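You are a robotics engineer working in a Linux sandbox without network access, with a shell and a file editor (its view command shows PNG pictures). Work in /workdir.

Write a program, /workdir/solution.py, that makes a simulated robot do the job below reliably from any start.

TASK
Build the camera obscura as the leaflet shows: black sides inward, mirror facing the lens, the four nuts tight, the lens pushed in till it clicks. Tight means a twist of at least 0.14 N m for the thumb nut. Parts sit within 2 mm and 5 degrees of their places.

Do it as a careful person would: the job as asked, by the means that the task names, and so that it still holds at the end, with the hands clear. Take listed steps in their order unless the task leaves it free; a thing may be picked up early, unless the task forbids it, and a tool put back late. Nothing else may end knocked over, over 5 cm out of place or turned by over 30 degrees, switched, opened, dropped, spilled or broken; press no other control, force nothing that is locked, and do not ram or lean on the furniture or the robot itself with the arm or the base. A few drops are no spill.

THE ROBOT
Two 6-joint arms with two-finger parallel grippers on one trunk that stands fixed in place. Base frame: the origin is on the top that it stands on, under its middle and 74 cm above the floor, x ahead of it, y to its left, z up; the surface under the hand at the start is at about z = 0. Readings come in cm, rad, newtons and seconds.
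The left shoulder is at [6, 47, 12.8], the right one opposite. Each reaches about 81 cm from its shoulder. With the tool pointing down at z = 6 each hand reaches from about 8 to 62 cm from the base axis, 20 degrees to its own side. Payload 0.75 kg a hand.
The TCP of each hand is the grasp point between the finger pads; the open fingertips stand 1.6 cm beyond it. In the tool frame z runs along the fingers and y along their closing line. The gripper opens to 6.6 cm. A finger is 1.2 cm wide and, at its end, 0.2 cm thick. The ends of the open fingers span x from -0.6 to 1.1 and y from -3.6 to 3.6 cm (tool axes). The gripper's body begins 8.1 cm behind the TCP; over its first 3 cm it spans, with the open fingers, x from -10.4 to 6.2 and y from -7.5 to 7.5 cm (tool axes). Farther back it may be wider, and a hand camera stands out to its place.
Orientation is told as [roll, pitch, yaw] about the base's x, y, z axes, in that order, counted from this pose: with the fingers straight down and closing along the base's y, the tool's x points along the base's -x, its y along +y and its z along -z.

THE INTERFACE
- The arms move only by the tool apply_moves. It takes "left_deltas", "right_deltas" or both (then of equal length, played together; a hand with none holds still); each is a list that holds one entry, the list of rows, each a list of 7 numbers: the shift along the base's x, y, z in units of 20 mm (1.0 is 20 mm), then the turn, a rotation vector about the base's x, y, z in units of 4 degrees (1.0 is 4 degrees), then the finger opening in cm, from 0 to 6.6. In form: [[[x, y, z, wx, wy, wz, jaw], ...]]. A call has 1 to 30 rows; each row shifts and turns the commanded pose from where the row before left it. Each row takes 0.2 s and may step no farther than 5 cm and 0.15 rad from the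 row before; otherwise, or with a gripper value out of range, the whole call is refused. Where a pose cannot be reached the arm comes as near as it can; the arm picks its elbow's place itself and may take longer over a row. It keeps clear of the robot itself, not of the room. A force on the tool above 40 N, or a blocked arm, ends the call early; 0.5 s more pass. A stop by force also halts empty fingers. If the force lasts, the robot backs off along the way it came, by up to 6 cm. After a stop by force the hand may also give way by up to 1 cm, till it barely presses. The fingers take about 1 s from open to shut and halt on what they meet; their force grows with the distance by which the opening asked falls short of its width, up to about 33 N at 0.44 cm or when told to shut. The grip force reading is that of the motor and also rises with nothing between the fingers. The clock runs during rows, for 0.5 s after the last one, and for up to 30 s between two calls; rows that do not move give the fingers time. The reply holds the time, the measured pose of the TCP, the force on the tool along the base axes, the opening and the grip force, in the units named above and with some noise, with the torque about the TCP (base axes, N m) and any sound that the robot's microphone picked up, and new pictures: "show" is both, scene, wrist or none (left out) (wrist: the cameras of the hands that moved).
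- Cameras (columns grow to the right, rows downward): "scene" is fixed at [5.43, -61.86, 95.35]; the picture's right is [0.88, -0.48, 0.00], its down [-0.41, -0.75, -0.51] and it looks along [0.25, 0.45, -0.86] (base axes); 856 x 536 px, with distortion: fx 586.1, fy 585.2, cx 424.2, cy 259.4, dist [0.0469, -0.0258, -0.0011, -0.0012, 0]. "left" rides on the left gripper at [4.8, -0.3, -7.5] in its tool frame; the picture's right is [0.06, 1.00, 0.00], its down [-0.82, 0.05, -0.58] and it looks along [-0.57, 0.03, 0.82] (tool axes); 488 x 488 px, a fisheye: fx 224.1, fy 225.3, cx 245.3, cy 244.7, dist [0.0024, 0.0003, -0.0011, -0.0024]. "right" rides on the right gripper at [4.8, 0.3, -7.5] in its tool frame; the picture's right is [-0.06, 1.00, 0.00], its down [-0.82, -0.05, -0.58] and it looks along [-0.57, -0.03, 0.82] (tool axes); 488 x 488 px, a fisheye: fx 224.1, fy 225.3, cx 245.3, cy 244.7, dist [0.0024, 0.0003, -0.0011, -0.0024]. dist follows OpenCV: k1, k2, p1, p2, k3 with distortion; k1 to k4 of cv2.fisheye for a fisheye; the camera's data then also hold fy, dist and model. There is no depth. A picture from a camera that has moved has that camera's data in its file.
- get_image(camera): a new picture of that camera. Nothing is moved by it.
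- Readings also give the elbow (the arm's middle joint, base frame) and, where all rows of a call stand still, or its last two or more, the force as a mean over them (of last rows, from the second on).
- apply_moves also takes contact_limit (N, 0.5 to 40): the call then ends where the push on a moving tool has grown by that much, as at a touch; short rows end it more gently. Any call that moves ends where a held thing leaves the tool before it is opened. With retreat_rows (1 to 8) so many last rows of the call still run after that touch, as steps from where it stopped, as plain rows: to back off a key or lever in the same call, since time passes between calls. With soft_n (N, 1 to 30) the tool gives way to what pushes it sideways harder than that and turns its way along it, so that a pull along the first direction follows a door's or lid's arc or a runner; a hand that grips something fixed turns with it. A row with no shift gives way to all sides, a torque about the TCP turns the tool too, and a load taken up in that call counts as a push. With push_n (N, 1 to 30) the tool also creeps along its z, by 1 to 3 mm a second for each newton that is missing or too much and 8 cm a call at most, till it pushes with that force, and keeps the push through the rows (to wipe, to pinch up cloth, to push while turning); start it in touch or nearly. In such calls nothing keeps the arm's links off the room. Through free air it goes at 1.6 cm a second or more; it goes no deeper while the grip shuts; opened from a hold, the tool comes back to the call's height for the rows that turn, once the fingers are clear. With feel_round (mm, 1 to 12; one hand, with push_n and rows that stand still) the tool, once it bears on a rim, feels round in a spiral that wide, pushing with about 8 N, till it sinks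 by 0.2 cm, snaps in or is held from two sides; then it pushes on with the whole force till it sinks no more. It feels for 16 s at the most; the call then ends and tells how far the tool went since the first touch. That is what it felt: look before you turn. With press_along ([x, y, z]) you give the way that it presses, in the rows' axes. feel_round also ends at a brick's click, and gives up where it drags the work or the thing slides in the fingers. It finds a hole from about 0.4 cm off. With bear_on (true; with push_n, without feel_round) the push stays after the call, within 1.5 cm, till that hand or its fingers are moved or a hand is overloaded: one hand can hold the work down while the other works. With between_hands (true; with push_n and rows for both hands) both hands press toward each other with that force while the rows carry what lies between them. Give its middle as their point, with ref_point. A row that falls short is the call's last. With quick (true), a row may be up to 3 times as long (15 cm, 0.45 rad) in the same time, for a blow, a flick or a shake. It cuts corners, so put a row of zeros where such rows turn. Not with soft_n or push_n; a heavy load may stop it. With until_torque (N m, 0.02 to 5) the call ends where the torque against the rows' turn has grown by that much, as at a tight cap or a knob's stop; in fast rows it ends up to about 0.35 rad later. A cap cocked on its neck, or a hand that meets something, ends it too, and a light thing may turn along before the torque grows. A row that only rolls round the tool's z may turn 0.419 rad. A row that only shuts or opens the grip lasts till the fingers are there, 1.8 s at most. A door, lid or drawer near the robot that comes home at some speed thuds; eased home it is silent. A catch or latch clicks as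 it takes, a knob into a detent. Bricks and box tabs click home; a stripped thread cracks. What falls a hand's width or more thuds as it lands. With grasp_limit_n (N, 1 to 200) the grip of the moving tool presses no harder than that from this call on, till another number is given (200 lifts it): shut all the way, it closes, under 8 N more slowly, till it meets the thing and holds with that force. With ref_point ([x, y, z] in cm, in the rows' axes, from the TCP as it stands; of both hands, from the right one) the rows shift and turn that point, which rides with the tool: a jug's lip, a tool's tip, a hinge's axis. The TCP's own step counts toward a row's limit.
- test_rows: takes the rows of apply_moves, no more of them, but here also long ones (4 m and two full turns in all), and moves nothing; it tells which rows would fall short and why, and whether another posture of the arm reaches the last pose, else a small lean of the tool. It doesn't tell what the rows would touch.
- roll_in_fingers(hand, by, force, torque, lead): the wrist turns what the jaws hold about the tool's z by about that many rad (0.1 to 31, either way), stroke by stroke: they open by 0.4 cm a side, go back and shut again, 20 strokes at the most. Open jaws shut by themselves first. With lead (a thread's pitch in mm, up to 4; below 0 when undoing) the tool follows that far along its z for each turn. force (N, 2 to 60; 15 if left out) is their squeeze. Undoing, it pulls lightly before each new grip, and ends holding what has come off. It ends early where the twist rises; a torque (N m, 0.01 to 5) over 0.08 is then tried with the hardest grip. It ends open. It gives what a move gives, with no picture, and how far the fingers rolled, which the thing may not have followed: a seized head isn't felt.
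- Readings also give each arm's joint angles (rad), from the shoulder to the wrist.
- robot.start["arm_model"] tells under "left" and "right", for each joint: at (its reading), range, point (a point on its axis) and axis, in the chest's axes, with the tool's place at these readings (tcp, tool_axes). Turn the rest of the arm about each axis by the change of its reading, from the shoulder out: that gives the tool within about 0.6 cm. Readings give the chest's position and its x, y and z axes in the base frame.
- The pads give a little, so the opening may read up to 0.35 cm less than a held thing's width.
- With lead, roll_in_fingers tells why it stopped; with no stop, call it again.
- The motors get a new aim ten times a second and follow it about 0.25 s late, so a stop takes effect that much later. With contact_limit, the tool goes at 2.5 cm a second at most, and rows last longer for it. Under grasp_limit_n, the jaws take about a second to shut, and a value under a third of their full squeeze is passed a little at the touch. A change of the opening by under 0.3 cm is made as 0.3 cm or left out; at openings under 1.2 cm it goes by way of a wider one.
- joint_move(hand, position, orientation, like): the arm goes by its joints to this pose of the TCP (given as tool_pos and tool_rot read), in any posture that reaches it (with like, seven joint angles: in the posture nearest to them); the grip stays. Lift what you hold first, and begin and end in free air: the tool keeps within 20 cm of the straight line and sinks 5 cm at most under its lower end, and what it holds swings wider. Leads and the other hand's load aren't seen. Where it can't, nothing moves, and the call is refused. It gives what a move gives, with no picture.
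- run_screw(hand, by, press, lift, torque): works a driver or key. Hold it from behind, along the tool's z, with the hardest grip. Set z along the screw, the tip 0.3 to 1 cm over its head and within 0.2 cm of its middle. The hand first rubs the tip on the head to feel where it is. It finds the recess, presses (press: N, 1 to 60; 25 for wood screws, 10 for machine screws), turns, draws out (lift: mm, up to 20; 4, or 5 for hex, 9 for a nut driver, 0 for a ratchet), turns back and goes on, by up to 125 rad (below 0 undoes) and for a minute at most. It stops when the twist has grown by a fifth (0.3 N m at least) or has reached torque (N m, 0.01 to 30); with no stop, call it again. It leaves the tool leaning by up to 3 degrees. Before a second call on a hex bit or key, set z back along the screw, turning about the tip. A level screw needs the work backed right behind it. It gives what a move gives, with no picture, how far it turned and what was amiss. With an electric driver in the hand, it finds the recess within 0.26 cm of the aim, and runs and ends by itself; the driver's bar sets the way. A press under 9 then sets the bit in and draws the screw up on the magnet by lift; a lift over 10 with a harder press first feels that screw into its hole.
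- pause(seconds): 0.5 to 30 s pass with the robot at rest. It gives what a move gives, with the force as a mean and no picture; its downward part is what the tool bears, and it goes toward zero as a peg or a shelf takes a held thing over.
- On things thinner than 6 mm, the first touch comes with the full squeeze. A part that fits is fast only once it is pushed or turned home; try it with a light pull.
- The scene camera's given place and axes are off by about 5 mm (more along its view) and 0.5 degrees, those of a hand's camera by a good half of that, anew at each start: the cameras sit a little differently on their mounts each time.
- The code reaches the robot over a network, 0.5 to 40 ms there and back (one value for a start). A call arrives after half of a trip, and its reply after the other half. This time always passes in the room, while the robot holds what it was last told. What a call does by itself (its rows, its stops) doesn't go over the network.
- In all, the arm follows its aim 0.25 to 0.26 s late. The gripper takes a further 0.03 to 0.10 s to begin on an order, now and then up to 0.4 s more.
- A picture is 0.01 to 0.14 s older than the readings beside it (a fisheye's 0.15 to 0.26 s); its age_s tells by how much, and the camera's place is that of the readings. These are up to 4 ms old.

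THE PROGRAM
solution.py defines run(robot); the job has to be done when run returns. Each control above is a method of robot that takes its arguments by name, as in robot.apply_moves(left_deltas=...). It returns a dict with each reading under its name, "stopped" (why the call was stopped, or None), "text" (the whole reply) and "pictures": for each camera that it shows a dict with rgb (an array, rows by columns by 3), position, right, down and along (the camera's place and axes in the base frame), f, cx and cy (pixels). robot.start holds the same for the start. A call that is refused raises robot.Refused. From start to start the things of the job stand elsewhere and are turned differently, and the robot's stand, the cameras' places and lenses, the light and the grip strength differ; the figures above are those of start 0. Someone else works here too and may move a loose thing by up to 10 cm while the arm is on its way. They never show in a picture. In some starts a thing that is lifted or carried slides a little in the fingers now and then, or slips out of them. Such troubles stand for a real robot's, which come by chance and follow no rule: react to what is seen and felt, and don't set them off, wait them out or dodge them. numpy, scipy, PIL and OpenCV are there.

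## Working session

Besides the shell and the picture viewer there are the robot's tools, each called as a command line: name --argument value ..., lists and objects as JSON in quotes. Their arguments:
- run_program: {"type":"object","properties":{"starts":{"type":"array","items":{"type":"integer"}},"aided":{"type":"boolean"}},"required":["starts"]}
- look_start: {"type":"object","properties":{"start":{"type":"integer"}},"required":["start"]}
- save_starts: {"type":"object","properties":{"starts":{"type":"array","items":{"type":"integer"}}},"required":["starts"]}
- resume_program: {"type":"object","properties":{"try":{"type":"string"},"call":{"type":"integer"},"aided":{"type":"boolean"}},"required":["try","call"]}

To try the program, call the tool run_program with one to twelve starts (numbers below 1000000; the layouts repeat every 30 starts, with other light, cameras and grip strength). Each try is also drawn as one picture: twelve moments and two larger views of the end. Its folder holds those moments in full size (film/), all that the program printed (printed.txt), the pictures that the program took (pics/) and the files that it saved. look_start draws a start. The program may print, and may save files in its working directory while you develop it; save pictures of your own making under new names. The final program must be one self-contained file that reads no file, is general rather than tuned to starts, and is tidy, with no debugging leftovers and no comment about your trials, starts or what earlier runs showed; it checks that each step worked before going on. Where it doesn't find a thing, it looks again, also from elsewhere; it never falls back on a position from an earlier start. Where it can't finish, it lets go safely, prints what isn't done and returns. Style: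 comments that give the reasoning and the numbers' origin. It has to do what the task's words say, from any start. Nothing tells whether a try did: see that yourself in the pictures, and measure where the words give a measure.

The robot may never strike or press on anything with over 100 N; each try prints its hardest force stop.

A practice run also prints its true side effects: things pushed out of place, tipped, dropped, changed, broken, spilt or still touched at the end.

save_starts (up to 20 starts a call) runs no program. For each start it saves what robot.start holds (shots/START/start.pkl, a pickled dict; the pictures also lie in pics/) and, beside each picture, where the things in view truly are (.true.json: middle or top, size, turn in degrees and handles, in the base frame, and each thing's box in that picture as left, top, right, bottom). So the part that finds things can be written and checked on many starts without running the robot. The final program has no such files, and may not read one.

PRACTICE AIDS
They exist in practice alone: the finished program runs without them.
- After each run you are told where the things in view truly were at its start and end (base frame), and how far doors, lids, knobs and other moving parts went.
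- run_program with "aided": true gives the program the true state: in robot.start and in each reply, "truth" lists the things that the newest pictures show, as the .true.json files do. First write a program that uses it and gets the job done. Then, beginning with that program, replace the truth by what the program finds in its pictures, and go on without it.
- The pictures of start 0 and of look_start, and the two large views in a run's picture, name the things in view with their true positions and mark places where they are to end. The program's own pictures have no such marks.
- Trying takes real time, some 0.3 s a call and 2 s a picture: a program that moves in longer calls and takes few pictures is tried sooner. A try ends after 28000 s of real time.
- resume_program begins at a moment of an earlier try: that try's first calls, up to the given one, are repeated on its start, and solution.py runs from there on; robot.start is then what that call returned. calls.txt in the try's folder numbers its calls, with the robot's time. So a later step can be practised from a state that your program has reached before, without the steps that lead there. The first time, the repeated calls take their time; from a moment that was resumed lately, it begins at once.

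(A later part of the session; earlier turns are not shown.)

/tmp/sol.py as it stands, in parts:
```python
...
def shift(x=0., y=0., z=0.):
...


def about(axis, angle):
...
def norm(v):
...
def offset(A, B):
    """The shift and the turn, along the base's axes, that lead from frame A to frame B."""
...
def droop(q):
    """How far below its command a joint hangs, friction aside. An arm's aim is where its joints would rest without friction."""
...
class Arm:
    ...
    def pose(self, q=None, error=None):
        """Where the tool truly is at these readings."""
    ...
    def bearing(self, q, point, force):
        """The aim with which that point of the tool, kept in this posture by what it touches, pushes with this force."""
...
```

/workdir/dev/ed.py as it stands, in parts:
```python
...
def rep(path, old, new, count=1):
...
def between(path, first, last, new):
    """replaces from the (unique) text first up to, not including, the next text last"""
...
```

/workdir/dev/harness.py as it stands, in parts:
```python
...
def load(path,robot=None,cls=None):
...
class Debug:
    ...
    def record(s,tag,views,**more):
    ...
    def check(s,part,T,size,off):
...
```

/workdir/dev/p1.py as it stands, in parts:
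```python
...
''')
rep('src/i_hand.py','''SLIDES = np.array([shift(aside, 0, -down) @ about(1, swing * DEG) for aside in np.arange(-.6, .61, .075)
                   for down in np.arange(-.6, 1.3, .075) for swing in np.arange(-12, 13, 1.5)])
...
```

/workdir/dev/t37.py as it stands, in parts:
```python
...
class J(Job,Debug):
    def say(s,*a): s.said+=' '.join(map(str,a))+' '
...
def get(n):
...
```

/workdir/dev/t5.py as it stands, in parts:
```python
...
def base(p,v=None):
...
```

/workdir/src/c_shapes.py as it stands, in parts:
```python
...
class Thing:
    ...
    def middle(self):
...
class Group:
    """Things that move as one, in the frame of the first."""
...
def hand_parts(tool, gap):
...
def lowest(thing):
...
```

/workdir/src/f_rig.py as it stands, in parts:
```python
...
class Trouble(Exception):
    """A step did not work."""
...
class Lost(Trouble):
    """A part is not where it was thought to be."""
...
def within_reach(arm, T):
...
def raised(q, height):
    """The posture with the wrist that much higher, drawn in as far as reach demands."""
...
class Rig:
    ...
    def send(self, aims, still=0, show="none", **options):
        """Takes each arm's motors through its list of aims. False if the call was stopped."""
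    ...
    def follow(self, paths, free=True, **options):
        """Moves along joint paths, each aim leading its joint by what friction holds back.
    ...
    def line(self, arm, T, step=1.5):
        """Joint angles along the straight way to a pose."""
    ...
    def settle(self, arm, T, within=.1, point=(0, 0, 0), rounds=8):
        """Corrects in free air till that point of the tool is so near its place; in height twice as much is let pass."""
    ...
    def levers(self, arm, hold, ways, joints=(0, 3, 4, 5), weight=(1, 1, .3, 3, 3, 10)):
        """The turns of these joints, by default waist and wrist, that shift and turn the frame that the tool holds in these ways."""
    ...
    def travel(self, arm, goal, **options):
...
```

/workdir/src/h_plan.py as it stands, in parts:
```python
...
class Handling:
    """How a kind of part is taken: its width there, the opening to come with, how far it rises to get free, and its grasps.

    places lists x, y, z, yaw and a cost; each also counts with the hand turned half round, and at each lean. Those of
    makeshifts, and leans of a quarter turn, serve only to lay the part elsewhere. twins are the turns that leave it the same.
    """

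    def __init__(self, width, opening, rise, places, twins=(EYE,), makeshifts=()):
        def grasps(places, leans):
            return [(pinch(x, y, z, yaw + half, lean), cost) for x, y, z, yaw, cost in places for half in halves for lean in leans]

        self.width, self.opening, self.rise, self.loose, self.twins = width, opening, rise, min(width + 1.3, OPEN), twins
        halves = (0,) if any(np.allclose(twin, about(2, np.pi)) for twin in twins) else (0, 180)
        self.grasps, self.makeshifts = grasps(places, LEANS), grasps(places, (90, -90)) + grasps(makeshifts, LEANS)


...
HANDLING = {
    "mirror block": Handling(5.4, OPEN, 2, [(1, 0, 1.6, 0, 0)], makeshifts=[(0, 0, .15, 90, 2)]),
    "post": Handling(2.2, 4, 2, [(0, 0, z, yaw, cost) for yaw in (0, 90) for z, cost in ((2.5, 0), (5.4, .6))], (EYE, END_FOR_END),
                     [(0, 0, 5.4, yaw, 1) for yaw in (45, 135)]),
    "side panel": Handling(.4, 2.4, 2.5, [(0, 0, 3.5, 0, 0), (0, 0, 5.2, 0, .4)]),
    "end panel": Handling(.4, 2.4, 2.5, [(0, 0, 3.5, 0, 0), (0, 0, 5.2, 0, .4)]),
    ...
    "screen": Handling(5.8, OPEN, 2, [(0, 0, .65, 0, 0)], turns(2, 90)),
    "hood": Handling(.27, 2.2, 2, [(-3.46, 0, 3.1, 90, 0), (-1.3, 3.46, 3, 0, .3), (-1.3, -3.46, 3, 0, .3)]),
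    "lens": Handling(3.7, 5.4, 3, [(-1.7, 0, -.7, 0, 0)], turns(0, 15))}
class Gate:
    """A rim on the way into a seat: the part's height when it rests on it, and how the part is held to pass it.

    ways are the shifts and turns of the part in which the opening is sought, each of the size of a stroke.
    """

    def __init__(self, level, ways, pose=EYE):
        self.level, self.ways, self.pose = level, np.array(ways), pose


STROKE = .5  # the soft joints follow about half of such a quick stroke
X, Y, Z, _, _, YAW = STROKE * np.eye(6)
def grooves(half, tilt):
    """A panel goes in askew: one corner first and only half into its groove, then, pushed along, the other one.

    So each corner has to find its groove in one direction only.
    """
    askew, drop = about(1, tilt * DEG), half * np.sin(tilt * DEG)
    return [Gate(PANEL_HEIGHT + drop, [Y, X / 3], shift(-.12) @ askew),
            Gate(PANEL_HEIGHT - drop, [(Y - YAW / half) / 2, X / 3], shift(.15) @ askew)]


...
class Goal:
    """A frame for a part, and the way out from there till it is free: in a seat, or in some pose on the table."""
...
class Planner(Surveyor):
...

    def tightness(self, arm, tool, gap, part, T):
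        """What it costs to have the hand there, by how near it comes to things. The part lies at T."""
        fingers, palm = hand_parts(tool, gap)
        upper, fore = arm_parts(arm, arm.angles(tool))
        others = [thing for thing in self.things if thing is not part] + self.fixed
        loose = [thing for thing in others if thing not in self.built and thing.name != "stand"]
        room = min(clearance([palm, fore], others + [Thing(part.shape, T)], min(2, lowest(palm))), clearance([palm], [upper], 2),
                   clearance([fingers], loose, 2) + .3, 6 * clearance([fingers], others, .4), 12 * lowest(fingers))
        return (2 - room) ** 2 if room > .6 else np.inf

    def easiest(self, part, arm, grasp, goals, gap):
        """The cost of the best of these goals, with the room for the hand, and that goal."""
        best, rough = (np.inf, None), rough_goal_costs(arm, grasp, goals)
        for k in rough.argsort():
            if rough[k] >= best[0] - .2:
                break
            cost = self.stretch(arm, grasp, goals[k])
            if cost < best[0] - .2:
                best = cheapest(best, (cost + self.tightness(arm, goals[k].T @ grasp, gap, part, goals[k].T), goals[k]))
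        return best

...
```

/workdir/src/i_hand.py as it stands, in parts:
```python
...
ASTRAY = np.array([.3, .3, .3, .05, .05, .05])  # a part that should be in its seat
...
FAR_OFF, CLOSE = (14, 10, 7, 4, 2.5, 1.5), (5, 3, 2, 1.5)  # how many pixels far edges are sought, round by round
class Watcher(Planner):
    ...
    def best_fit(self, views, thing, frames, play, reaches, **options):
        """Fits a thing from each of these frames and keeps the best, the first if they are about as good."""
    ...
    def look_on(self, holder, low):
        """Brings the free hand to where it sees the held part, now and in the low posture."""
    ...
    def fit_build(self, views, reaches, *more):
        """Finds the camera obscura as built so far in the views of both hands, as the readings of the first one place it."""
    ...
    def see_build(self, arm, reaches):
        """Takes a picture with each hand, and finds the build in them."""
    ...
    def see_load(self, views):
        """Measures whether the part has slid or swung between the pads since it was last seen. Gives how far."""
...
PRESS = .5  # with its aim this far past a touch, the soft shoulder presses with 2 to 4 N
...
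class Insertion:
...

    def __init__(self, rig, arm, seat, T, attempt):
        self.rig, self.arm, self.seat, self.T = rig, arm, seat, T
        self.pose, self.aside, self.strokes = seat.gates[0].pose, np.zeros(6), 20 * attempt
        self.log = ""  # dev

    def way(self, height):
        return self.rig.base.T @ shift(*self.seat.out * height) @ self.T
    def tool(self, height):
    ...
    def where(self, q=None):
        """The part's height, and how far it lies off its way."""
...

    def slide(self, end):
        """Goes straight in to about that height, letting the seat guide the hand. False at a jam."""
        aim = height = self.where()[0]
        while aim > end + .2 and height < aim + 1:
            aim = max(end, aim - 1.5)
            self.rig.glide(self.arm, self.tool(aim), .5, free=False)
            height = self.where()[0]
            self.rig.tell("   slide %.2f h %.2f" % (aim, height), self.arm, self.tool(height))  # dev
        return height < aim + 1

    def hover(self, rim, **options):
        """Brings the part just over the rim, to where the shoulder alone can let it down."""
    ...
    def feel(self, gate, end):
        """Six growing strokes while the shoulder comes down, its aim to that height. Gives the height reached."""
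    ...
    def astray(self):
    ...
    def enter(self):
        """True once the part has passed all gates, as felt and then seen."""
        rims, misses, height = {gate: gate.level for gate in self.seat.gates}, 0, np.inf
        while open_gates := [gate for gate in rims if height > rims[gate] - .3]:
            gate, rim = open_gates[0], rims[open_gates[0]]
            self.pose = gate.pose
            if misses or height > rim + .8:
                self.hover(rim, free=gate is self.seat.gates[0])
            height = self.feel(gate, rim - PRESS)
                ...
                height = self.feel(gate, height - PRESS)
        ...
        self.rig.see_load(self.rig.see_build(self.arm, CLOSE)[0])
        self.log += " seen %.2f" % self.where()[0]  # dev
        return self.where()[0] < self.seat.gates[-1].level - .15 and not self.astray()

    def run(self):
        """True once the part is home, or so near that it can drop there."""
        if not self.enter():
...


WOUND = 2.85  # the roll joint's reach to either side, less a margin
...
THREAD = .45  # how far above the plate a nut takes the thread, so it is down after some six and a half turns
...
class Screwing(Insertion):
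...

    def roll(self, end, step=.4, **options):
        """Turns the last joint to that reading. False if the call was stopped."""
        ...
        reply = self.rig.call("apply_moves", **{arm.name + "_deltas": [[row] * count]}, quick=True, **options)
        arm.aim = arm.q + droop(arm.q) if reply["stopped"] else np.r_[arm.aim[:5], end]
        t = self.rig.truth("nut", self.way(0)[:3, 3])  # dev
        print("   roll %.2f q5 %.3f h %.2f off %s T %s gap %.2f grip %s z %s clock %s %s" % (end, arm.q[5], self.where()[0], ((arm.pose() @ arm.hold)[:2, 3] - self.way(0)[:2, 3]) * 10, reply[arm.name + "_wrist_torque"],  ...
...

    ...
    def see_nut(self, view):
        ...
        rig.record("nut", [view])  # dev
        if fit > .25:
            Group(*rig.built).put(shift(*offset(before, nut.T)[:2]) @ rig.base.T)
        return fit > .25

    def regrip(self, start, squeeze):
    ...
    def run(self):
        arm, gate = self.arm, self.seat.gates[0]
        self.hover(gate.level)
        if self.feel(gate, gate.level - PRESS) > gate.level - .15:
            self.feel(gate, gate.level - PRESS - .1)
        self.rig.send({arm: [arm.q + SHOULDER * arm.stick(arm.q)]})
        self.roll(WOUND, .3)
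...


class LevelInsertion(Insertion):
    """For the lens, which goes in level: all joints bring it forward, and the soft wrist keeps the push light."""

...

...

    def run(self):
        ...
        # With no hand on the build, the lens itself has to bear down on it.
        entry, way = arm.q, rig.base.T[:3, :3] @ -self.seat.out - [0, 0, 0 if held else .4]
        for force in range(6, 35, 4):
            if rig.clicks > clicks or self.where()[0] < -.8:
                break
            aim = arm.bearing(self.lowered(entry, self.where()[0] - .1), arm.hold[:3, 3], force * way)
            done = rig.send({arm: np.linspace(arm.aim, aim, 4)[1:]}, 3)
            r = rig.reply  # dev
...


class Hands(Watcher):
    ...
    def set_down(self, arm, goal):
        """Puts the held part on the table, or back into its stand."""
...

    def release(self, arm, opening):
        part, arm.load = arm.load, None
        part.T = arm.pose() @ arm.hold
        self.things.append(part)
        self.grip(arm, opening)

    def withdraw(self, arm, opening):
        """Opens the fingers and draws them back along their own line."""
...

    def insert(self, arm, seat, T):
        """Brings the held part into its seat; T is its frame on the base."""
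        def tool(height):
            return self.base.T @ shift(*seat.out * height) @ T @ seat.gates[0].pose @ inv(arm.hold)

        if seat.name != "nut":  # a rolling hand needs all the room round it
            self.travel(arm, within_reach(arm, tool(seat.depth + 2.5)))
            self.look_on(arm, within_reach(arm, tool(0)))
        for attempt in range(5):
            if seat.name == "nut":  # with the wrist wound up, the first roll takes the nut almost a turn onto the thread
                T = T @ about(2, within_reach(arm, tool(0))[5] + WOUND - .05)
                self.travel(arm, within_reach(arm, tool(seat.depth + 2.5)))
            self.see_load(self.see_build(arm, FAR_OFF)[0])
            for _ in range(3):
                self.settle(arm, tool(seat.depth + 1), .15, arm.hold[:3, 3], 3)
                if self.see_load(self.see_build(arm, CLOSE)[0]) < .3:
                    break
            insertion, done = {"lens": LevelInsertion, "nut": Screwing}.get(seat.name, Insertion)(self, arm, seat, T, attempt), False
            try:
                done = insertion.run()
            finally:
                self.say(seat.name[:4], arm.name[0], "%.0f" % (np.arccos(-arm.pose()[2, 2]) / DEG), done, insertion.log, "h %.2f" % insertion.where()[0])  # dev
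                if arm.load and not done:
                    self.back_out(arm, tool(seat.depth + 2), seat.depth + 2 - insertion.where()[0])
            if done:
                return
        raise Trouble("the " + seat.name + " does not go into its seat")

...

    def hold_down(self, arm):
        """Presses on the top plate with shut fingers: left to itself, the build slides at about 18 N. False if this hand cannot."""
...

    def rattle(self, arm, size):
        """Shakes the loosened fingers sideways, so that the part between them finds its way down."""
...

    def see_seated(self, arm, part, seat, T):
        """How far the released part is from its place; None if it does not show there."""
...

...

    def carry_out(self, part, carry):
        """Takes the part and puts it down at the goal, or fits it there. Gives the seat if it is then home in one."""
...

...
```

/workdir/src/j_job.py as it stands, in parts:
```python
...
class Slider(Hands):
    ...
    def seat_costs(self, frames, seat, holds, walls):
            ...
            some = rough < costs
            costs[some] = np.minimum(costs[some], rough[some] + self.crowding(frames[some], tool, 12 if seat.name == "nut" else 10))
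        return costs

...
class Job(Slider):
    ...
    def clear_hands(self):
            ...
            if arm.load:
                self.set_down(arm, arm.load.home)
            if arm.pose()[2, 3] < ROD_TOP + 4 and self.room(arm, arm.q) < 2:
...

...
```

```bash
cd /workdir/runs; for d in 062_start*; do awk '/^  take/{n=$2" "$3} /^ \?/{last=$0} /^  take|BUILT|STOPPED/{if(last!="")print p, last; last=""; p=$2}' $d/log.txt; done | sort | awk '{k=$1; $1=""; s[k]=s[k]" |"$0} END{for(k in s) print k, s[k]}' | sed 's/\[ /[/g; s/  */ /g' | cut -c1-1500
```

```text
side | ?0.47 [2 -1 2] [0 3 0] 0.0 t0 | ?0.49 [-1 0 0] [-1 0 0] 0.0 t0 | ?0.49 [-1 0 -1] [0 0 0] 0.0 t0 | ?0.51 [-1 0 0] [0 -2 0] 0.0 t0 | ?0.51 [1 1 1] [1 -1 0] 0.0 t0 | ?0.52 [-1 0 0] [0 0 0] 0.0 t0 | ?0.52 [0 1 0] [0 0 0] 0.0 t0 | ?0.53 [0 0 -2] [0 1 0] 0.0 t0 | ?0.60 [1 0 -1] [0 0 0] 0.0 t0 | ?0.63 [0 0 -1] [0 0 0] 0.0 t0 | ?0.65 [0 -1 0] [-1 0 0] 0.0 t0 | ?0.67 [1 2 -3] [2 -2 0] 0.0 t0 | ?0.68 [2 1 -1] [0 2 0] 0.0 t0 | ?0.69 [2 0 -1] [0 1 0] 0.0 t0 | ?0.69 [-1 0 0] [0 0 0] 0.0 t0 | ?0.70 [0 1 -1] [0 0 0] 0.0 t0
end | ?0.55 [0 -1 0] [-1 0 0] 0.0 t0 | ?0.63 [0 -1 0] [0 0 1] 0.0 t0 | ?0.70 [0 0 -1] [0 0 0] 0.0 t0 | ?0.75 [0 1 -1] [0 0 0] 0.0 t0 | ?0.78 [0 2 -2] [1 0 0] 0.0 t0 | ?0.82 [0 0 -1] [-1 0 0] 0.0 t0 | ?0.85 [-1 1 -1] [0 0 0] 0.0 t0
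screen | ?0.74 [-1 0 0] [0 0 0] 0.0 t0 | ?0.79 [0 0 0] [0 0 0] 0.0 t0 | ?0.81 [0 0 0] [0 0 -1] 0.0 t0 | ?0.81 [0 0 0] [0 0 0] 0.0 t0 | ?0.84 [0 0 0] [0 0 0] 0.0 t0 | ?0.85 [0 0 0] [0 0 0] 0.0 t0 | ?0.87 [0 0 0] [0 0 0] 0.0 t0
nut | ?0.47 [3 -1 4] [0 0 0] -0.0 t0 | ?0.51 [0 -1 2] [1 0 0] -0.0 t0 | ?0.52 [0 -2 3] [0 1 0] -0.0 t0 | ?0.54 [-2 0 3] [-1 -1 0] -0.0 t0 | ?0.56 [-1 -2 3] [1 -1 0] -0.0 t0 | ?0.61 [-1 1 2] [-1 1 0] -0.0 t0 | ?0.61 [0 0 3] [0 -1 0] -0.0 t0 | ?0.61 [3 1 3] [-1 1 0] -0.0 t0 | ?0.64 [1 0 4] [0 0 0] -0.0 t0 | ?0.64 [3 1 4] [1 1 0] -0.0 t0 | ?0.65 [2 0 3] [1 1 0] -0.0 t0 | ?0.66 [2 2 3] [-1 0 0] -0.0 t0 | ?0.68 [0 -1 3] [0 -1 0] -0.0 t0 | ?0.68 [-2 -1 3] [0 0 0] -0.0 t0 | ?0.68 [-5 -3 2] [0 -1 0] -0.0 t0 | ?0.68 [2 0 4] [0 1 0] -0.0 t0 | ?0.73 [0 3 3] [-1 0 0] -0.0 t0 | ?0.75 [2 -2 4] [0 1 0] -0.0 t0 | ?0.75 [0 0 3] [0 1 0] -0.0 t0 | ?0.77 [0 -3 5] [1 0 0] -0.0 t0 | ?0.78 [0 -1 2] [-1 0 0] -0.0 t0 | ?0.79 [1 1 3] [0 1 0] -0.0 t0 | ?0.81 [-1 0 2] [0 -1 0] -0.0 t0 | ?0.83 [0 -3 4] [1 0 0] -0.0 t0 | ?0.84 [2 1 3] [0 1 0] -0.0 t0 | ?0.85 [1 -1 3] [1 0 0] -0.0 t0 | ?0.86 [0 -3 4] [1 0 0] -0.0 t0 | ?0.87 [0 3 5] [-1 0 0] -0.0 t0
mirror | ?0.41 [1 0 4] [4 1 -1] 0.3 t7 | ?0.43 [-1 0 4] [0 1 0] 0.3 t7 | ?0.49 [0 0 0] [0 0 0] 0.0 t0 | ?0.63 [0 0 1] [0 0 0] 0.0 t0 | ?0.65 [0 1 0] [0 0 0] 0.0 t0 | ?0.68 [0 0 0] [0 0 0] 0.0 t0 | ?0.68 [0 1 0] [0 0 0] 0.0 t0 | ?0.69 [0 0 0] [0 -1 0] 0.0 t0 | ?0.70 [0 0 0] [0 0 0] 0.0 t0 | ?0.75 [0 0 0] [0 1 0] 0.0 t0
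lens | ?0.45 [0 0 -1] [1 -1 0] 0.0 t91 | ?0.48 [-1 -1 0] [0 0 0] 0.0 t90 | ?0.49 [0 1 0] [0 0 0] 0.0 t90 | ?0.53 [0 1 0] [0 0 0] 0.0 t90 | ?0.65 [0 1 0] [0 0 0] 0.0 t91 | ?0.67 [0 -1 0] [1 -1 0] 0.0 t91 | ?0.67 [-1 -1 0] [0 -1 0] 0.0 t90 | ?0.67 [0 1 0] [0 0 0] 0.0 t90 | ?0.69 [0 1 0] [0 0 -1] 0.0 t90 | ?0.72 [0 0 0] [0 -1 0] 0.0 t91 | ?0.76 [-1 0 0] [1 -1 0] 0.0 t91 | ?0.78 [0 0 0] [1 0 0] 0.0 t90 | ?0.82 [-1 0 -1] [0 -1 0] 0.0 t91
top | ?0.43 [0 0 0] [-3 1 0] 0.0 t0 | ?0.56 [0 0 0] [1 0 0] 0.0 t0 | ?0.62 [1 0 -1] [0 1 0] 0.0 t0 | ?0.65 [1 0 -1] [0 0 0] 0.0 t0 | ?0.66 [0 0 1] [-1 1 0] 0.0 t0 | ?0.73 [2 -2 -1] [0 0 0] 0.0 t0 | ?0.81 [1 0 -1] [-1 0 0] 0.0 t0
hood | ?0.69 [0 0 1] [-2 0 0] 0.0 t2 | ?0.70 [0 0 0] [0 0 0] -0.1 t0 | ?0.73 [0 0 0] [0 0 0] -0.1 t0 | ?0.75 [0 0 0] [0 0 0] 0.0 t0 | ?0.75 [1 0 0] [0 0 0] -0.1 t0 | ?0.78 [0 0 0] [0 0 -1] -0.1 t0
post | ?0.41 [1 1 0] [0 -1 0] 0.0 t0 | ?0.42 [0 1 0] [0 0 1] 0.0 t0 | ?0.42 [1 1 0] [0 -1 0] 0.0 t0 | ?0.45 [1 0 0] [1 0 0] 0.0 t0 | ?0.47 [0 0 2] [0 0 0] 0.0 t0 | ?0.50 [3 0 2] [0 -1 0] 0.0 t0 | ?0.51 [0 -1 0] [0 0 0] 0.0 t0 | ?0.53 [0 0 -1] [0 -1 0] 0.0 t0 | ?0.54 [-1 0 1] [-1 1 0] 0.0 t0 | ?0.54 [-1 0 1] [0 0 0] 0.0 t0 | ?0.59 [0 0 0] [0 0 0] 0.0 t0 | ?0.60 [0 -1 0] [-1 0 0] 0.0 t0 | ?0.60 [0 1 1] [0 0 -1] 0.0 t0 | ?0.61 [1 -1 1] [-2 0 -2] 0.0 t0 | ?0.61 [-1 0 -1] [1 0 -1] 0.0 t0 | ?0.61 [-1 -1 0] [0 0 -1] 0.0 t0 | ?0.63 [0 0 0] [0 -1 0] 0.0 t0 | ?0.64 [0 0 0] [0 -1 0] 0.0 t0 | ?0.64 [1 0 1] [0 0 0] 0.0 t0 | ?0.66 [0 -1 1] [0 0 -2] 0.0 t0 | ?0.66 [0 0 0] [1 0 0] 0.0 t0 | ?0.66 [0 1 0] [0 0 0] 0.0 t0 | ?0.68 [0 0 0] [-1 0 0] 0.0 t0 | ?0.68 [1 0 0] [0 0 0] 0.0 t0 | ?0.69 [0 -1 0] [0 1 0] 0.0 t0 | ?0.69 [0 0 0] [1 0 -1] 0.0 t0 | ?0.71 [-1 0 1] [0 0 0] 0.0 t0 | ?0.74 [0 0 0] [0 0 1] 0.0 t0 | ?0.75 [0 0 0] [0 0 0] 0.0 t0 | ?0.75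 [0 1 0] [1 0 1] 0.0 t0 | ?0.76 [0 0 0] [0 0 -1] 0.0 t0 | ?0.81 [0 0 0] [0 0 0] 0.0 t180
```

```bash
cd /workdir/runs; grep -n "gate 0.8 feel" 062_start*/log.txt | awk '{print $7, $(NF-2)}' | tr '\n' ';'; echo; grep -h "^nut [lr]" 062_start*/log.txt | cut -c1-110 | head -40; grep -n -A200 "take lens " 062_start45/log.txt | grep -v "take lens board" | grep "hover\|gate 1.2\|load\|^[0-9]*.lens" | tail -50 | cut -c1-150
```

```text
0.60 9.4;0.73 10.3;0.71 11.8;0.59 7.6;0.79 7.0;0.76 11.4;0.65 8.9;0.62 9.0;0.64 5.7;0.81 13.3;0.70 11.9;0.82 6.2;0.75 10.8;0.59 4.3;0.64 11.9;0.78 5.7;0.72 15.7;0.58 3.6;0.85 9.0;0.83 10.5;0.64 3.0;0.60 3.3;1.00 9.4;0.49 12.1;0.89 5.6;0.83 7.0;0.68 5.3;0.64 9.0;0.51 9.9;0.49 6.6;0.62 6.8;0.65 4.2;0.61 8.4;0.73 8.5;0.70 9.7;0.64 5.7;0.68 6.9;0.63 6.1;0.59 4.2;0.69 6.8;0.60 9.6;0.85 12.9;0.72 13.0;
nut l 1 True  0.60 tug 0.02 s5 T 18 14 19 25 h -0.10 #459
nut l 1 True  0.73 0.71 tug 0.31 s5 T 16 18 23 21 h 0.11 #550
nut l 0 True  0.59 tug 0.02 s5 T 17 18 24 24 h -0.15 #634
nut l 0 True  0.79 0.76 tug 0.14 s5 T 19 17 22 21 h 0.40 #749
nut r 1 True  0.65 0.62 tug 0.05 s5 T 17 19 23 25 h -0.09 #546
nut r 1 True  0.64 tug 0.01 s5 T 8 7 7 13 s6 T 19 21 21 19 h 0.14 #681
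nut r 0 True  0.81 0.70 tug 0.01 s5 T 20 14 14 12 s6 T 24 17 18 22 h 0.64 #804
nut r 2 True  0.82 0.75 tug 0.01 s5 T 15 17 23 25 h 0.40 #922
nut l 1 True  0.59 tug 0.22 s5 T 14 21 19 23 h 0.18 #556
nut r 1 True  0.64 tug 0.22 s5 T 11 16 13 20 s6 T 23 25 27 23 h 0.52 #679
nut r 1 True  0.78 0.72 tug 0.02 s5 T 18 18 20 30 h 0.57 #765
nut l 1 True  0.58 tug 0.01 s5 T 16 17 20 27 h 0.87 #877
nut l 3 False  0.85 0.83 tug 0.01 h 2.27 #449
nut l 1 True  0.64 tug 0.03 s5 T 17 18 20 22 h 0.30 #770
nut l 1 True  0.60 tug 0.07 s5 T 21 22 22 17 h 0.03 #858
nut r 1 True  1.00 0.49 tug 0.01 s5 T 19 22 19 21 h -0.09 #964
nut r 2 True  0.89 0.83 tug 0.07 s5 T 11 15 20 21 h 0.54 #499
nut l 1 True  0.68 0.64 tug 0.01 s5 T 17 20 23 20 h 0.31 #585
nut r 1 True  0.51 tug 0.12 s5 T 16 13 19 21 h 0.30 #690
nut l 2 True  0.49 tug 0.06 s5 T 10 12 -6 -4 s6 T 14 18 19 20 h 0.43 #818
nut r 1 True  0.62 tug 0.22 s5 T 17 19 17 24 h 0.15 #486
nut r 1 True  0.65 0.61 tug 0.13 s5 T 4 1 -0 2 s6 T 16 22 22 30 h 0.09 #600
nut l 1 True  0.73 0.70 tug 0.01 s5 T 15 20 22 20 h 0.43 #711
nut l 1 True  0.64 tug 0.22 s5 T 16 19 21 26 h 0.33 #822
nut l 2 True  0.68 0.63 tug 0.29 s5 T 17 12 16 24 h 0.37 #544
nut l 1 True  0.59 tug 0.27 s5 T 21 15 27 17 h -0.03 #645
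nut l 0 True  0.69 0.60 tug 0.12 s5 T 19 17 22 23 h 0.18 #734
nut l 1 True  0.85 0.72 tug 0.12 s5 T 18 20 17 26 h 0.52 #847
329-   456 load 0.08 mm [ 0.3 -0.7  0. ] deg [ 0.  0. -0.]
332-   459 load 0.08 mm [-0.  -0.   0.8] deg [ 0. -0. -0.]
333-   460    hover h 2.32 [ 0.8 -1.4 -0.   0.1 -0.1 -0.1]  Fz 1.9 gap 1.71
334-   461    hover h 2.27 [-0.6  0.5 -0.   0.2  0.1 -0. ]  Fz -4.0 gap 1.71
340-   465 load 0.36 mm [-0.1  0.4 -1.2] deg [1.4 0.5 0. ]
359-   484 load 0.17 mm [-0.1 -0.7  1.5] deg [-0. -0. -0.]
361-   486 load 0.17 mm [-0.1 -0.7  1.5] deg [0. 0. 0.]
362-   487    hover h 0.96 [ 1.8  0.8  0.  -0.1  0.  -0.2]  Fz 4.0 gap 1.95
363-   488    hover h 0.94 [ 0.7 -0.7  0.   0.  -0.  -0. ]  Fz -3.2 gap 1.95
420-   574 load 0.30 mm [1.  0.8 2.3] deg [-1.   1.1 -0. ]
422-   578 load 0.14 mm [0.7 0.6 0.8] deg [ 1.  -1.1  0. ]
423-   579    hover h 1.37 [ 0.9  0.9 -0.   0.2 -0.1  0.1]  Fz -0.5 gap 1.95
665-   940 load 0.24 mm [-0.7  0.3  2.3] deg [0. 0. 0.]
668-   944 load 0.00 mm [0. 0. 0.] deg [0. 0. 0.]
669-   945    hover h 1.53 [ 0.  -0.4  1.3  0.3 -0.  -0. ]  Fz -0.3 gap 3.6
670-   946    hover h 1.47 [0.  0.1 0.5 0.3 0.1 0.1]  Fz 2.7 gap 3.6
671-   947   gate 1.2 feel h 0.98 off mm [ 0.  -2.7  3.9] deg [-0.   0.5 -0.2] Fz 2.0 gap 3.6
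672-   948   gate 1.2 feel h 0.71 off mm [ 0.  -2.1  9.3] deg [ 1.2  1.1 -0.4] Fz -8.2 gap 3.6
673-lens r 14 False  0.98 0.71 h 0.71 #948
676-   950 load 0.79 mm [-1.1  0.5 -1.3] deg [ 4.8 11.   0. ]
679-   953 load 0.64 mm [ 0.8 -0.3 -4.7] deg [ 2.3  5.5 -0. ]
681-   955 load 0.00 mm [ 0. -0.  0.] deg [ 0.  0. -0.]
682-   956    hover h 1.42 [ 0.   1.7  1.9  0.3 -0.1  0.1]  Fz -1.7 gap 3.6
683-   957    hover h 1.53 [ 0.   0.2  0.4  0.2 -0.1  0. ]  Fz 0.2 gap 3.6
684-   958   gate 1.2 feel h 1.23 off mm [ 0.  -0.1  5.9] deg [0.4 0.3 0.6] Fz -1.6 gap 3.6
685-   959    hover h 1.60 [ 0.  -1.2 -1.2 -0.2 -0.1  0.1]  Fz -0.9 gap 3.6
686-   960    hover h 1.63 [0.  2.3 1.7 0.3 0.2 0.2]  Fz -2.8 gap 3.6
687-   961    hover h 1.55 [ 0.   0.2 -0.2 -0.1  0.   0.1]  Fz -2.2 gap 3.6
688-   962   gate 1.2 feel h 1.22 off mm [ 0.  -0.7  6.7] deg [-0.   0.6  0.3] Fz -0.2 gap 3.6
689-   963    hover h 1.48 [ 0.  -2.3 -1.6 -0.3  0.  -0.3]  Fz 0.1 gap 3.6
690-   964    hover h 1.65 [ 0.   0.2 -1.1 -0.1 -0.1 -0.1]  Fz -1.5 gap 3.6
691-   965   gate 1.2 feel h 1.23 off mm [ 0.   1.8 13.3] deg [0.5 0.4 0.1] Fz -3.5 gap 3.6
692-lens r 33 False  1.23 1.22 1.23 h 1.23 #965
694-   967 load 0.11 mm [ 0.7 -0.3 -0.7] deg [ 0.  0. -0.]
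696-   970 load 0.00 mm [ 0. -0.  0.] deg [0. 0. 0.]
697-   971    hover h 1.52 [0.  0.1 1.1 0.3 0.1 0.1]  Fz -1.4 gap 3.6
698-   972   gate 1.2 feel h 1.16 off mm [0.  0.1 6.4] deg [0.8 0.7 0.2] Fz -5.7 gap 3.6
699-   973    hover h 1.55 [ 0.   0.3 -0.9  0.   0.1  0.1]  Fz -1.3 gap 3.6
700-   974   gate 1.2 feel h 1.16 off mm [0.  1.2 6.2] deg [0.5 0.6 0.4] Fz -3.8 gap 3.6
701-   975    hover h 1.59 [ 0.  -0.   0.1 -0.  -0.  -0.1]  Fz -1.4 gap 3.6
702-   976   gate 1.2 feel h 1.14 off mm [ 0.  -0.4  6.7] deg [0.3 0.5 0.2] Fz -0.7 gap 3.6
703-lens r 32 False  1.16 1.16 1.14 h 1.14 #976
705-   978 load 0.00 mm [0. 0. 0.] deg [-0. -0. -0.]
707-   980 load 0.00 mm [ 0. -0.  0.] deg [ 0.  0. -0.]
708-   981    hover h 1.57 [ 0.   0.2  1.1  0.1 -0.   0. ]  Fz -1.6 gap 3.6
709-   982   gate 1.2 feel h 1.16 off mm [ 0.  -0.3  5. ] deg [0.5 0.5 0.1] Fz 0.6 gap 3.6
710-   983    hover h 1.47 [ 0.  -0.4 -0.7 -0.1 -0.   0.1]  Fz -1.4 gap 3.6
711-   984   gate 1.2 feel h 0.81 off mm [0.  1.  5.2] deg [0.3 0.3 0.1] Fz -3.6 gap 3.6
713-   985 load 0.76 mm [-0.7  0.3 -4.3] deg [ 4.6 11.1 -0. ]
722-lens r 35 True  1.16 0.81 seen 0.95 p6 0.47 -4 p10 0.44 -18 p14 0.40 -24 p18 0.38 -20 p22 0.37 -23 p26 -0.22 -23 h -0.14 #1001
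```

```bash
cd /workdir/runs; grep -H "gate 1.2 feel\|^lens [lr] " 058_start*/log.txt 059_*/log.txt 06[01]_*/log.txt 062_start*/log.txt | grep -v start45 | sed 's/log.txt//; s/  */ /g' | cut -c1-170
```

```text
058_start1/:lens l 9 False 7.88 7.76 7.72 7.69 7.64 h 7.64 #177
058_start1/:lens l 3 False 7.76 7.64 7.61 h 7.61 #185
058_start1/:lens l 4 False 7.62 7.57 7.59 7.62 h 7.62 #198
058_start22/:lens l 1 True 7.76 6.87 seen 6.85 h 0.04 #118
058_start24/:lens l 14 True 7.12 6.49 seen 6.50 h 0.00 #115
058_start24/: 142 gate 1.2 feel h 1.05 off mm [ 0. -1.7 6.8] deg [-0.1 1.5 0.1] Fz -3.7 gap 3.57
058_start24/: 145 gate 1.2 feel h 0.86 off mm [ 0. -1.4 10.5] deg [-0.3 0.9 -0.2] Fz -5.5 gap 3.57
058_start24/: 147 gate 1.2 feel h 0.51 off mm [ 0. -2.9 3.2] deg [-0.1 0. -0.1] Fz -3.0 gap 3.57
058_start24/:lens r 24 True 1.05 0.86 0.51 seen 0.59 h -1.28 #158
058_start6/:lens l 1 True 7.37 6.55 seen 6.59 h 0.01 #122
058_start6/: 154 gate 1.2 feel h 1.04 off mm [-0. -2.7 5.4] deg [-0.2 0.6 -0.1] Fz -2.1 gap 3.59
058_start6/: 156 gate 1.2 feel h 0.85 off mm [-0. -0.5 1.8] deg [ 0.2 0.5 -0.3] Fz -6.5 gap 3.59
058_start6/: 157 gate 1.2 feel h 0.34 off mm [-0. -0.7 2.7] deg [0.1 0.7 0. ] Fz -3.9 gap 3.59
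058_start6/:lens l 53 False 1.04 0.85 0.34 seen 0.54 h 0.54 #158
058_start6/: 164 gate 1.2 feel h 0.80 off mm [-0. -0.6 4.8] deg [0.1 0. 0.3] Fz -2.6 gap 3.59
058_start6/:lens l 51 True 0.80 seen 0.81 h -1.34 #175
062_start35/:lens l 1 True 7.48 6.77 seen 6.73 h 0.01 #340
062_start39/:lens l 35 False 7.64 7.13 7.04 6.93 6.94 7.11 h 7.11 #397
062_start39/:lens l 24 True 7.97 7.31 6.79 seen 6.80 h 0.03 #416
062_start39/: 995 gate 1.2 feel h 0.65 off mm [0. 3.6 1.8] deg [-0.2 0.2 0.6] Fz -4.2 gap 3.6
062_start39/:lens r 65 True 0.65 seen 0.73 p6 0.17 -12 p10 0.01 -23 h 0.04 #1010
062_start48/:lens l 15 True 7.40 6.76 seen 6.71 h 0.02 #383
062_start48/: 1054 gate 1.2 feel h 0.74 off mm [0. 2.6 4.2] deg [ 0.3 -0.3 0.6] Fz -2.8 gap 3.61
062_start48/:lens l 41 False 0.74 seen 0.63 p6 0.52 -8 p10 0.51 -13 p14 0.49 -16 p18 0.47 -22 p22 0.42 -22 p26 0.33 -28 p30 0.24 -29 p34 -0.02 -31 h -0.01 #1076
062_start48/: 1084 gate 1.2 feel h 0.83 off mm [-0. 1.9 2.2] deg [ 0.7 -0.5 0.7] Fz -5.6 gap 3.6
062_start48/:lens l 45 True 0.83 seen 0.85 p6 0.43 -2 p10 0.07 -12 p14 0.05 -19 p18 0.04 -22 p22 -0.50 -20 h -0.45 #1100
062_start50/:lens l 26 True 7.43 6.73 seen 6.72 h 0.05 #375
062_start50/: 895 gate 1.2 feel h 1.04 off mm [0. 1.9 0.5] deg [ 0.4 0.5 -0.3] Fz -3.8 gap 3.58
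062_start50/: 896 gate 1.2 feel h 0.82 off mm [0. 2.9 1.4] deg [ 0.5 1.2 -0.3] Fz -6.9 gap 3.58
062_start50/:lens r 52 True 1.04 0.82 seen 0.79 p6 0.10 -8 p10 0.04 -20 p14 0.01 -22 p18 -0.10 -21 h -0.09 #913
062_start51/:lens l 31 True 7.60 7.01 6.62 seen 6.63 h 0.29 #370
062_start51/: 894 gate 1.2 feel h 0.74 off mm [ 0. -0.2 -1.3] deg [1.3 0.1 0.2] Fz 0.9 gap 3.59
062_start51/:lens r 48 True 0.74 seen 0.81 p6 0.74 -9 p10 0.60 -8 p14 0.36 -10 p18 -0.00 -15 p22 -0.17 -27 h -0.04 #911
062_start58/:lens l 15 True 7.20 6.56 seen 6.55 h 0.02 #414
062_start58/: 947 gate 1.2 feel h 0.75 off mm [-0. -0.2 -0.8] deg [ 0.8 -0.3 0.2] Fz 6.8 gap 3.59
062_start58/:lens r 51 True 0.75 seen 0.76 p6 0.13 -4 p10 0.02 -12 p14 0.01 -16 p18 -0.04 -19 p22 -0.21 -21 h -0.01 #965
```

```bash
cd /workdir/dev && cat > p2.py <<'EOF'
from ed import *
H='src/h_plan.py'; I='src/i_hand.py'; Jb='src/j_job.py'
# handling: room for letting go
rep(H,'''    def __init__(self, width, opening, rise, places, twins=(EYE,), makeshifts=()):''','''    def __init__(self, width, opening, rise, places, twins=(EYE,), makeshifts=(), spare=1.3):''')
rep(H,'min(width + 1.3, OPEN), twins','min(width + spare, OPEN), twins')
rep(H,'''(-1.3, -3.46, 3, 0, .3)]),''','''(-1.3, -3.46, 3, 0, .3)], spare=2.9),''')
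rep(H,'''    makeshifts, and leans of a quarter turn, serve only to lay the part elsewhere. twins are the turns that leave it the same.
''','''    makeshifts, and leans of a quarter turn, serve only to lay the part elsewhere. twins are the turns that leave it the same.
    spare is how much wider than the part the fingers open to leave it.
''')
between(H,'''    ways are the shifts and turns''','''STROKE = ''','''    ways are the shifts and turns of the part in which the opening is sought, each of the size of a stroke, and corner is
    the point of it that has to pass.
    """

    def __init__(self, level, ways, pose=EYE, corner=(0, 0, 0)):
        self.level, self.ways, self.pose, self.corner = level, np.array(ways), pose, np.array(corner)

    def reversed(self):
        """The same gate for a part that goes in the other end first."""
        half, signs = about(2, np.pi), np.array([-1, -1, 1])
        return Gate(self.level, self.ways * np.tile(signs, 2), half @ self.pose @ half, self.corner * signs)


''')
rep(H,'''    return [Gate(PANEL_HEIGHT + drop, [Y, X / 3], shift(-.12) @ askew),
            Gate(PANEL_HEIGHT - drop, [(Y - YAW / half) / 2, X / 3], shift(.15) @ askew)]''','''    return [Gate(PANEL_HEIGHT + drop, [Y, X / 3], shift(-.12) @ askew, (half, 0, 0)),
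            Gate(PANEL_HEIGHT - drop, [(Y - YAW / half) / 2, X / 3], shift(.15) @ askew, (-half, 0, 0))]''')
between(H,'''    def tightness(self''','''        upper, fore = arm_parts''','''    def tightness(self, arm, tool, gap, part, goal):
        """What it costs to have the hand there, by how near it comes to things. The part lies at that goal."""
        fingers, palm = hand_parts(tool, gap)
        palm.shape = ROLLING_PALM if goal.seat and part.name == "nut" else PALM
''')
rep(H,'others + [Thing(part.shape, T)], min(2, lowest(palm)))','others + [Thing(part.shape, goal.T)], min(2, lowest(palm)))')
rep(H,'gap, part, goals[k].T), goals[k]))','gap, part, goals[k]), goals[k]))')
rep(Jb,'12 if seat.name == "nut" else 10','13.5 if seat.name == "nut" else 10')

# insertion
between(I,'''    def __init__(self, rig, arm, seat, T, attempt):''','''        self.log = ""''','''    def __init__(self, rig, arm, seat, T, attempt):
        self.rig, self.arm, self.seat, self.T = rig, arm, seat, T
        # A part that bears on one corner swings between the pads; every other attempt swings it back.
        self.gates = [gate.reversed() if attempt % 2 else gate for gate in seat.gates]
        self.pose, self.aside, self.strokes = self.gates[0].pose, np.zeros(6), 20 * attempt
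''')
rep(I,'for gate in self.seat.gates}, 0, np.inf','for gate in self.gates}, 0, np.inf')
rep(I,'free=gate is self.seat.gates[0])','free=gate is self.gates[0])')
rep(I,'''        self.log += " seen %.2f" % self.where()[0]  # dev
        return self.where()[0] < self.seat.gates[-1].level - .15 and not self.astray()
''','''        (height, off), gate = self.where(), self.gates[-1]
        self.log += " seen %.2f/%.2f" % (height, height + np.cross(off[3:], gate.corner)[2])  # dev
        return height + np.cross(off[3:], gate.corner)[2] < gate.level - .15 and not self.astray()
''')
rep(I,'''        arm, gate = self.arm, self.seat.gates[0]
        self.hover(gate.level)
        if self.feel(gate, gate.level - PRESS) > gate.level - .15:
            self.feel(gate, gate.level - PRESS - .1)
''','''        arm, gate = self.arm, self.gates[0]
        self.hover(gate.level)
        if self.feel(gate, THREAD - .35) > THREAD + .15:
            self.feel(gate, THREAD - .4)
''')
rep(I,'''        arm.aim = arm.q + droop(arm.q) if reply["stopped"] else np.r_[arm.aim[:5], end]
''','''        arm.aim = arm.q + droop(arm.q) if reply["stopped"] or "out of reach" in reply["text"] else np.r_[arm.aim[:5], end]
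''')
rep(I,'''        if fit > .25:
            Group(*rig.built).put(shift(*offset(before, nut.T)[:2]) @ rig.base.T)
        return fit > .25
''','''        way = offset(before, nut.T)[:2]
        shown = fit > (.25 if norm(way) < .5 else .55)  # a far jump has to be clear
        if shown:
            Group(*rig.built).put(shift(*way) @ rig.base.T)
        return shown
''')
between(I,'''    """For the lens, which goes in level''','''    def run(self):
        """Pushes ever harder''','''    """For the lens, which goes in level. The sticky shoulder would spoil its height, so it rests till the lens has entered."""
    NIMBLE = dict(joints=(0, 2, 3, 4, 5), weight=(.7, 1, 1, 1, 2, 2))

    def lowered(self, q, height):
        way = np.r_[self.seat.out @ self.T[:3, :3] * (height - self.where(q)[0]), 0, 0, 0]
        return q + self.rig.levers(self.arm, self.arm.hold, way, **self.NIMBLE)

    def stroke(self, ways, path):
        self.rig.stroke(self.arm, self.arm.hold, ways, path, **self.NIMBLE)

''')
rep(I,'''        entry, way = arm.q, rig.base.T[:3, :3] @ -self.seat.out - [0, 0, 0 if held else .4]
''','''        entry, start, inward = arm.pose(), self.where()[0], rig.base.T[:3, :3] @ -self.seat.out
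        way = inward - [0, 0, 0 if held else .4]
''')
rep(I,'''            aim = arm.bearing(self.lowered(entry, self.where()[0] - .1), arm.hold[:3, 3], force * way)
''','''            aim = arm.bearing(within_reach(arm, shift(*inward * (start - self.where()[0] + .1)) @ entry), arm.hold[:3, 3], force * way)
''')
between(I,'''    def insert(self, arm, seat, T):''','''    def hold_down(self''','''    def insert(self, arm, seat, T):
        """Brings the held part into its seat; T is its frame on the base."""
        method = {"lens": LevelInsertion, "nut": Screwing}.get(seat.name, Insertion)
        if method is not Screwing:  # a rolling hand needs all the room round it
            first = method(self, arm, seat, T, 0)
            self.travel(arm, within_reach(arm, first.tool(seat.depth + 2.5)))
            self.look_on(arm, within_reach(arm, first.tool(0)))
        for attempt in range(8):
            insertion = method(self, arm, seat, T, attempt)
            insertion.line_up()
            done = False  # dev
            try:
                if insertion.run():
                    done = True  # dev
                    return
            except Lost:
                raise
            except Trouble:
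                self.say("TROUBLE within", __import__("sys").exc_info()[1])  # dev
                pass
            finally:  # dev
                self.say(seat.name[:4], arm.name[0], "%.0f" % (np.arccos(-arm.pose()[2, 2]) / DEG), done, insertion.log, "h %.2f" % insertion.where()[0])  # dev
            insertion.back_out()
        self.see_load(self.see_build(arm, FAR_OFF)[0])
        raise Trouble("the " + seat.name + " does not go into its seat")

''')
rep(I,'''    def slide(self, end):''','''    def line_up(self):
        """Brings the part before its seat, till the pictures confirm how it is held."""
        arm, rig = self.arm, self.rig
        rig.see_load(rig.see_build(arm, FAR_OFF)[0])
        for _ in range(3):
            rig.settle(arm, self.tool(self.seat.depth + 1), .15, arm.hold[:3, 3], 3)
            if rig.see_load(rig.see_build(arm, CLOSE)[0]) < .3:
                break

    def back_out(self):
        """Draws the part out of its seat; if that way is beyond reach, the hand just rises."""
        self.pose, self.aside, end = self.gates[0].pose, np.zeros(6), self.seat.depth + 2
        try:
            path = self.rig.line(self.arm, self.tool(end), .7)
        except Trouble:
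            path = np.array([raised(self.arm.q, height) for height in np.linspace(0, end - self.where()[0], 12)[1:]])
        self.rig.follow({self.arm: path}, free=False)

    def slide(self, end):''')
rep(I,'''    def roll(self, end, step=.4''','''    def line_up(self):
        """With the wrist wound up, the first roll takes the nut almost a turn onto the thread."""
        self.T = self.T @ about(2, within_reach(self.arm, self.tool(0))[5] + WOUND - .05)
        self.rig.travel(self.arm, within_reach(self.arm, self.tool(self.seat.depth + 2.5)))
        super().line_up()

    def roll(self, end, step=.4''')

# letting go
between(I,'''    def see_seated(self''','''    def carry_out(self''','''    def seated(self, arm, part, seat, T, slack=1):
        """Whether the released part is seen to be home. It may also rest on a rim, all round or with one edge."""
        views, _ = self.see_build(arm, CLOSE)
        half = part.shape.high[:2] - part.shape.middle[:2]
        tilted = [shift(z=.1 * half[k]) @ about(1 - k, angle) for k in (0, 1) for angle in (.1, -.1) if half.min() > 2]
        for _ in range(2):
            frames = [self.base.T @ shift(*seat.out * height) @ T @ tilt for height, tilt in [(0, EYE), (.4, EYE)] + [(0, tilt) for tilt in tilted]]
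            fit = self.best_fit(views, part, frames, ASTRAY, CLOSE)
            if fit > .4:
                break
            part.T = self.base.T @ shift(*seat.out * .2) @ T  # the hand may see too little of the build without it
            self.fit_build(views, FAR_OFF, part)
        self.record("seated", views)  # dev
        off = offset(T @ shift(*part.shape.middle), inv(self.base.T) @ part.T @ shift(*part.shape.middle))
        self.check(part, T, fit, off)  # dev
        if fit < .15:
            raise Lost(part)
        return off[:3] @ seat.out < .2 * slack and norm(off[3:5]) < 4 * DEG * slack or seat.name in ("nut", "lens")

    def let_go(self, arm, seat, T):
        """Releases the part in its seat. True if it is seen to be home, also once the hand has left it."""
        part, handling = arm.load, HANDLING[arm.load.name]
        self.release(arm, max(handling.width + .35, arm.jaw))
        try:
            for size in (1, 1.2, 1.4, 1, 1.6):
                if self.seated(arm, part, seat, T):
                    break
                self.rattle(arm, size)
        finally:
            self.withdraw(arm, handling.loose)
        return self.seated(arm, part, seat, T, 1.3)

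''')
rep(I,'''    def release(self, arm, opening):
        part, arm.load = arm.load, None
''','''    def release(self, arm, opening):
        self.send({arm: [arm.q]})  # else the hand would spring aside as the fingers part
        part, arm.load = arm.load, None
''')
rep(I,'''    def release(self, arm''','''    def put_aside(self, arm):
        """Puts the held part back where it came from or, if that is too awkward as it is now held, on a free spot."""
        part, grasp = arm.load, inv(arm.hold)
        handling, kind = HANDLING[part.name], KINDS[part.name]
        goal = self.easiest(part, arm, grasp, [part.home], handling.loose)[1]
        if not goal and not kind.stand:
            hold = [(arm, grasp, 0)]
            spots, costs = self.spots(part, kind, hold, hold, self.things + self.fixed)
            goals = [Goal(spot, (0, 0, handling.rise), kind=kind) for spot in spots[costs.argsort()[:400]]]
            goal = self.easiest(part, arm, grasp, goals + [part.home], handling.loose)[1]
        self.set_down(arm, goal or part.home)

    def release(self, arm''')
rep(Jb,'self.set_down(arm, arm.load.home)','self.put_aside(arm)')
EOF
python p2.py && cd ../src && python -c "import j_job"; cd ../dev; cat t37.py; cat stub_late.py | head -50
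```

```text
from harness import *
from j_job import *
from multiprocessing import Pool
class J(Job,Debug):
    def say(s,*a): s.said+=' '.join(map(str,a))+' '
    def tried(s,text,best):
        s.said+='\n   '+text+(' '+' '.join(s.told[-1:]) if not best else '')
        if best: s.plan_told=s.told
SURVEYS={}
for f in sorted(glob.glob('/workdir/runs/0[5-9]*/survey.pkl')): SURVEYS[int(f.split('start')[1].split('/')[0])%30]=f
def get(n):
    job=load(SURVEYS[n],None,J); job.robot=type('R',(),dict(n=0))(); job.said=''; job.plan_told=['NONE']
    job.built=[job.base]
    for a in job.arms: a.q=HOME.copy(); a.gap=OPEN
    return job
def one(n):
    job=get(n); t0=time.time()
    job.choose_site()
    return '%d (%.0f %.0f %.0f) %.0fs %s\n     %s'%(n,*job.base.T[:2,3],yaw_of(job.base.T)/DEG,time.time()-t0,job.said,' '.join(job.plan_told))
if __name__=='__main__':
    with Pool(2) as p:
        for s in p.imap(one,[int(a) for a in sys.argv[1:]] or sorted(SURVEYS)): print(s,flush=True)
import os; os.environ['OPENBLAS_NUM_THREADS']='1'
import sys; sys.path.insert(0,'/workdir/dev')
from harness import *
from j_job import *
class J(Job,Debug): pass
def do(j,seats,count=None):
    seats=list(seats)
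    for _ in range(count or len(seats)): seats.remove(j.fill(seats))
@quiet
def run(robot):
    j=J(Counting(robot)); j.seek(j.find_base(),calibrate=True); j.built=[j.base]; j.keep('survey')
    n=start_no(); j.slide_base()
    if n in (24,6,1,22):
        do(j,STEPS[1][2:]); do(j,STEPS[4]); j.keep('board'); SAID.clear(); do(j,STEPS[9])
    else:
        Screwing.SQUEEZE,Screwing.RISE={3:(10,.04),12:(15,.06),13:(12,.05)}[n]
        do(j,STEPS[1]); do(j,STEPS[5]); j.keep('plate'); SAID.clear()
        try: do(j,STEPS[6],2)
        except Trouble as e: say(e)
        j.keep('nuts'); do(j,STEPS[7]); do(j,STEPS[8])
```

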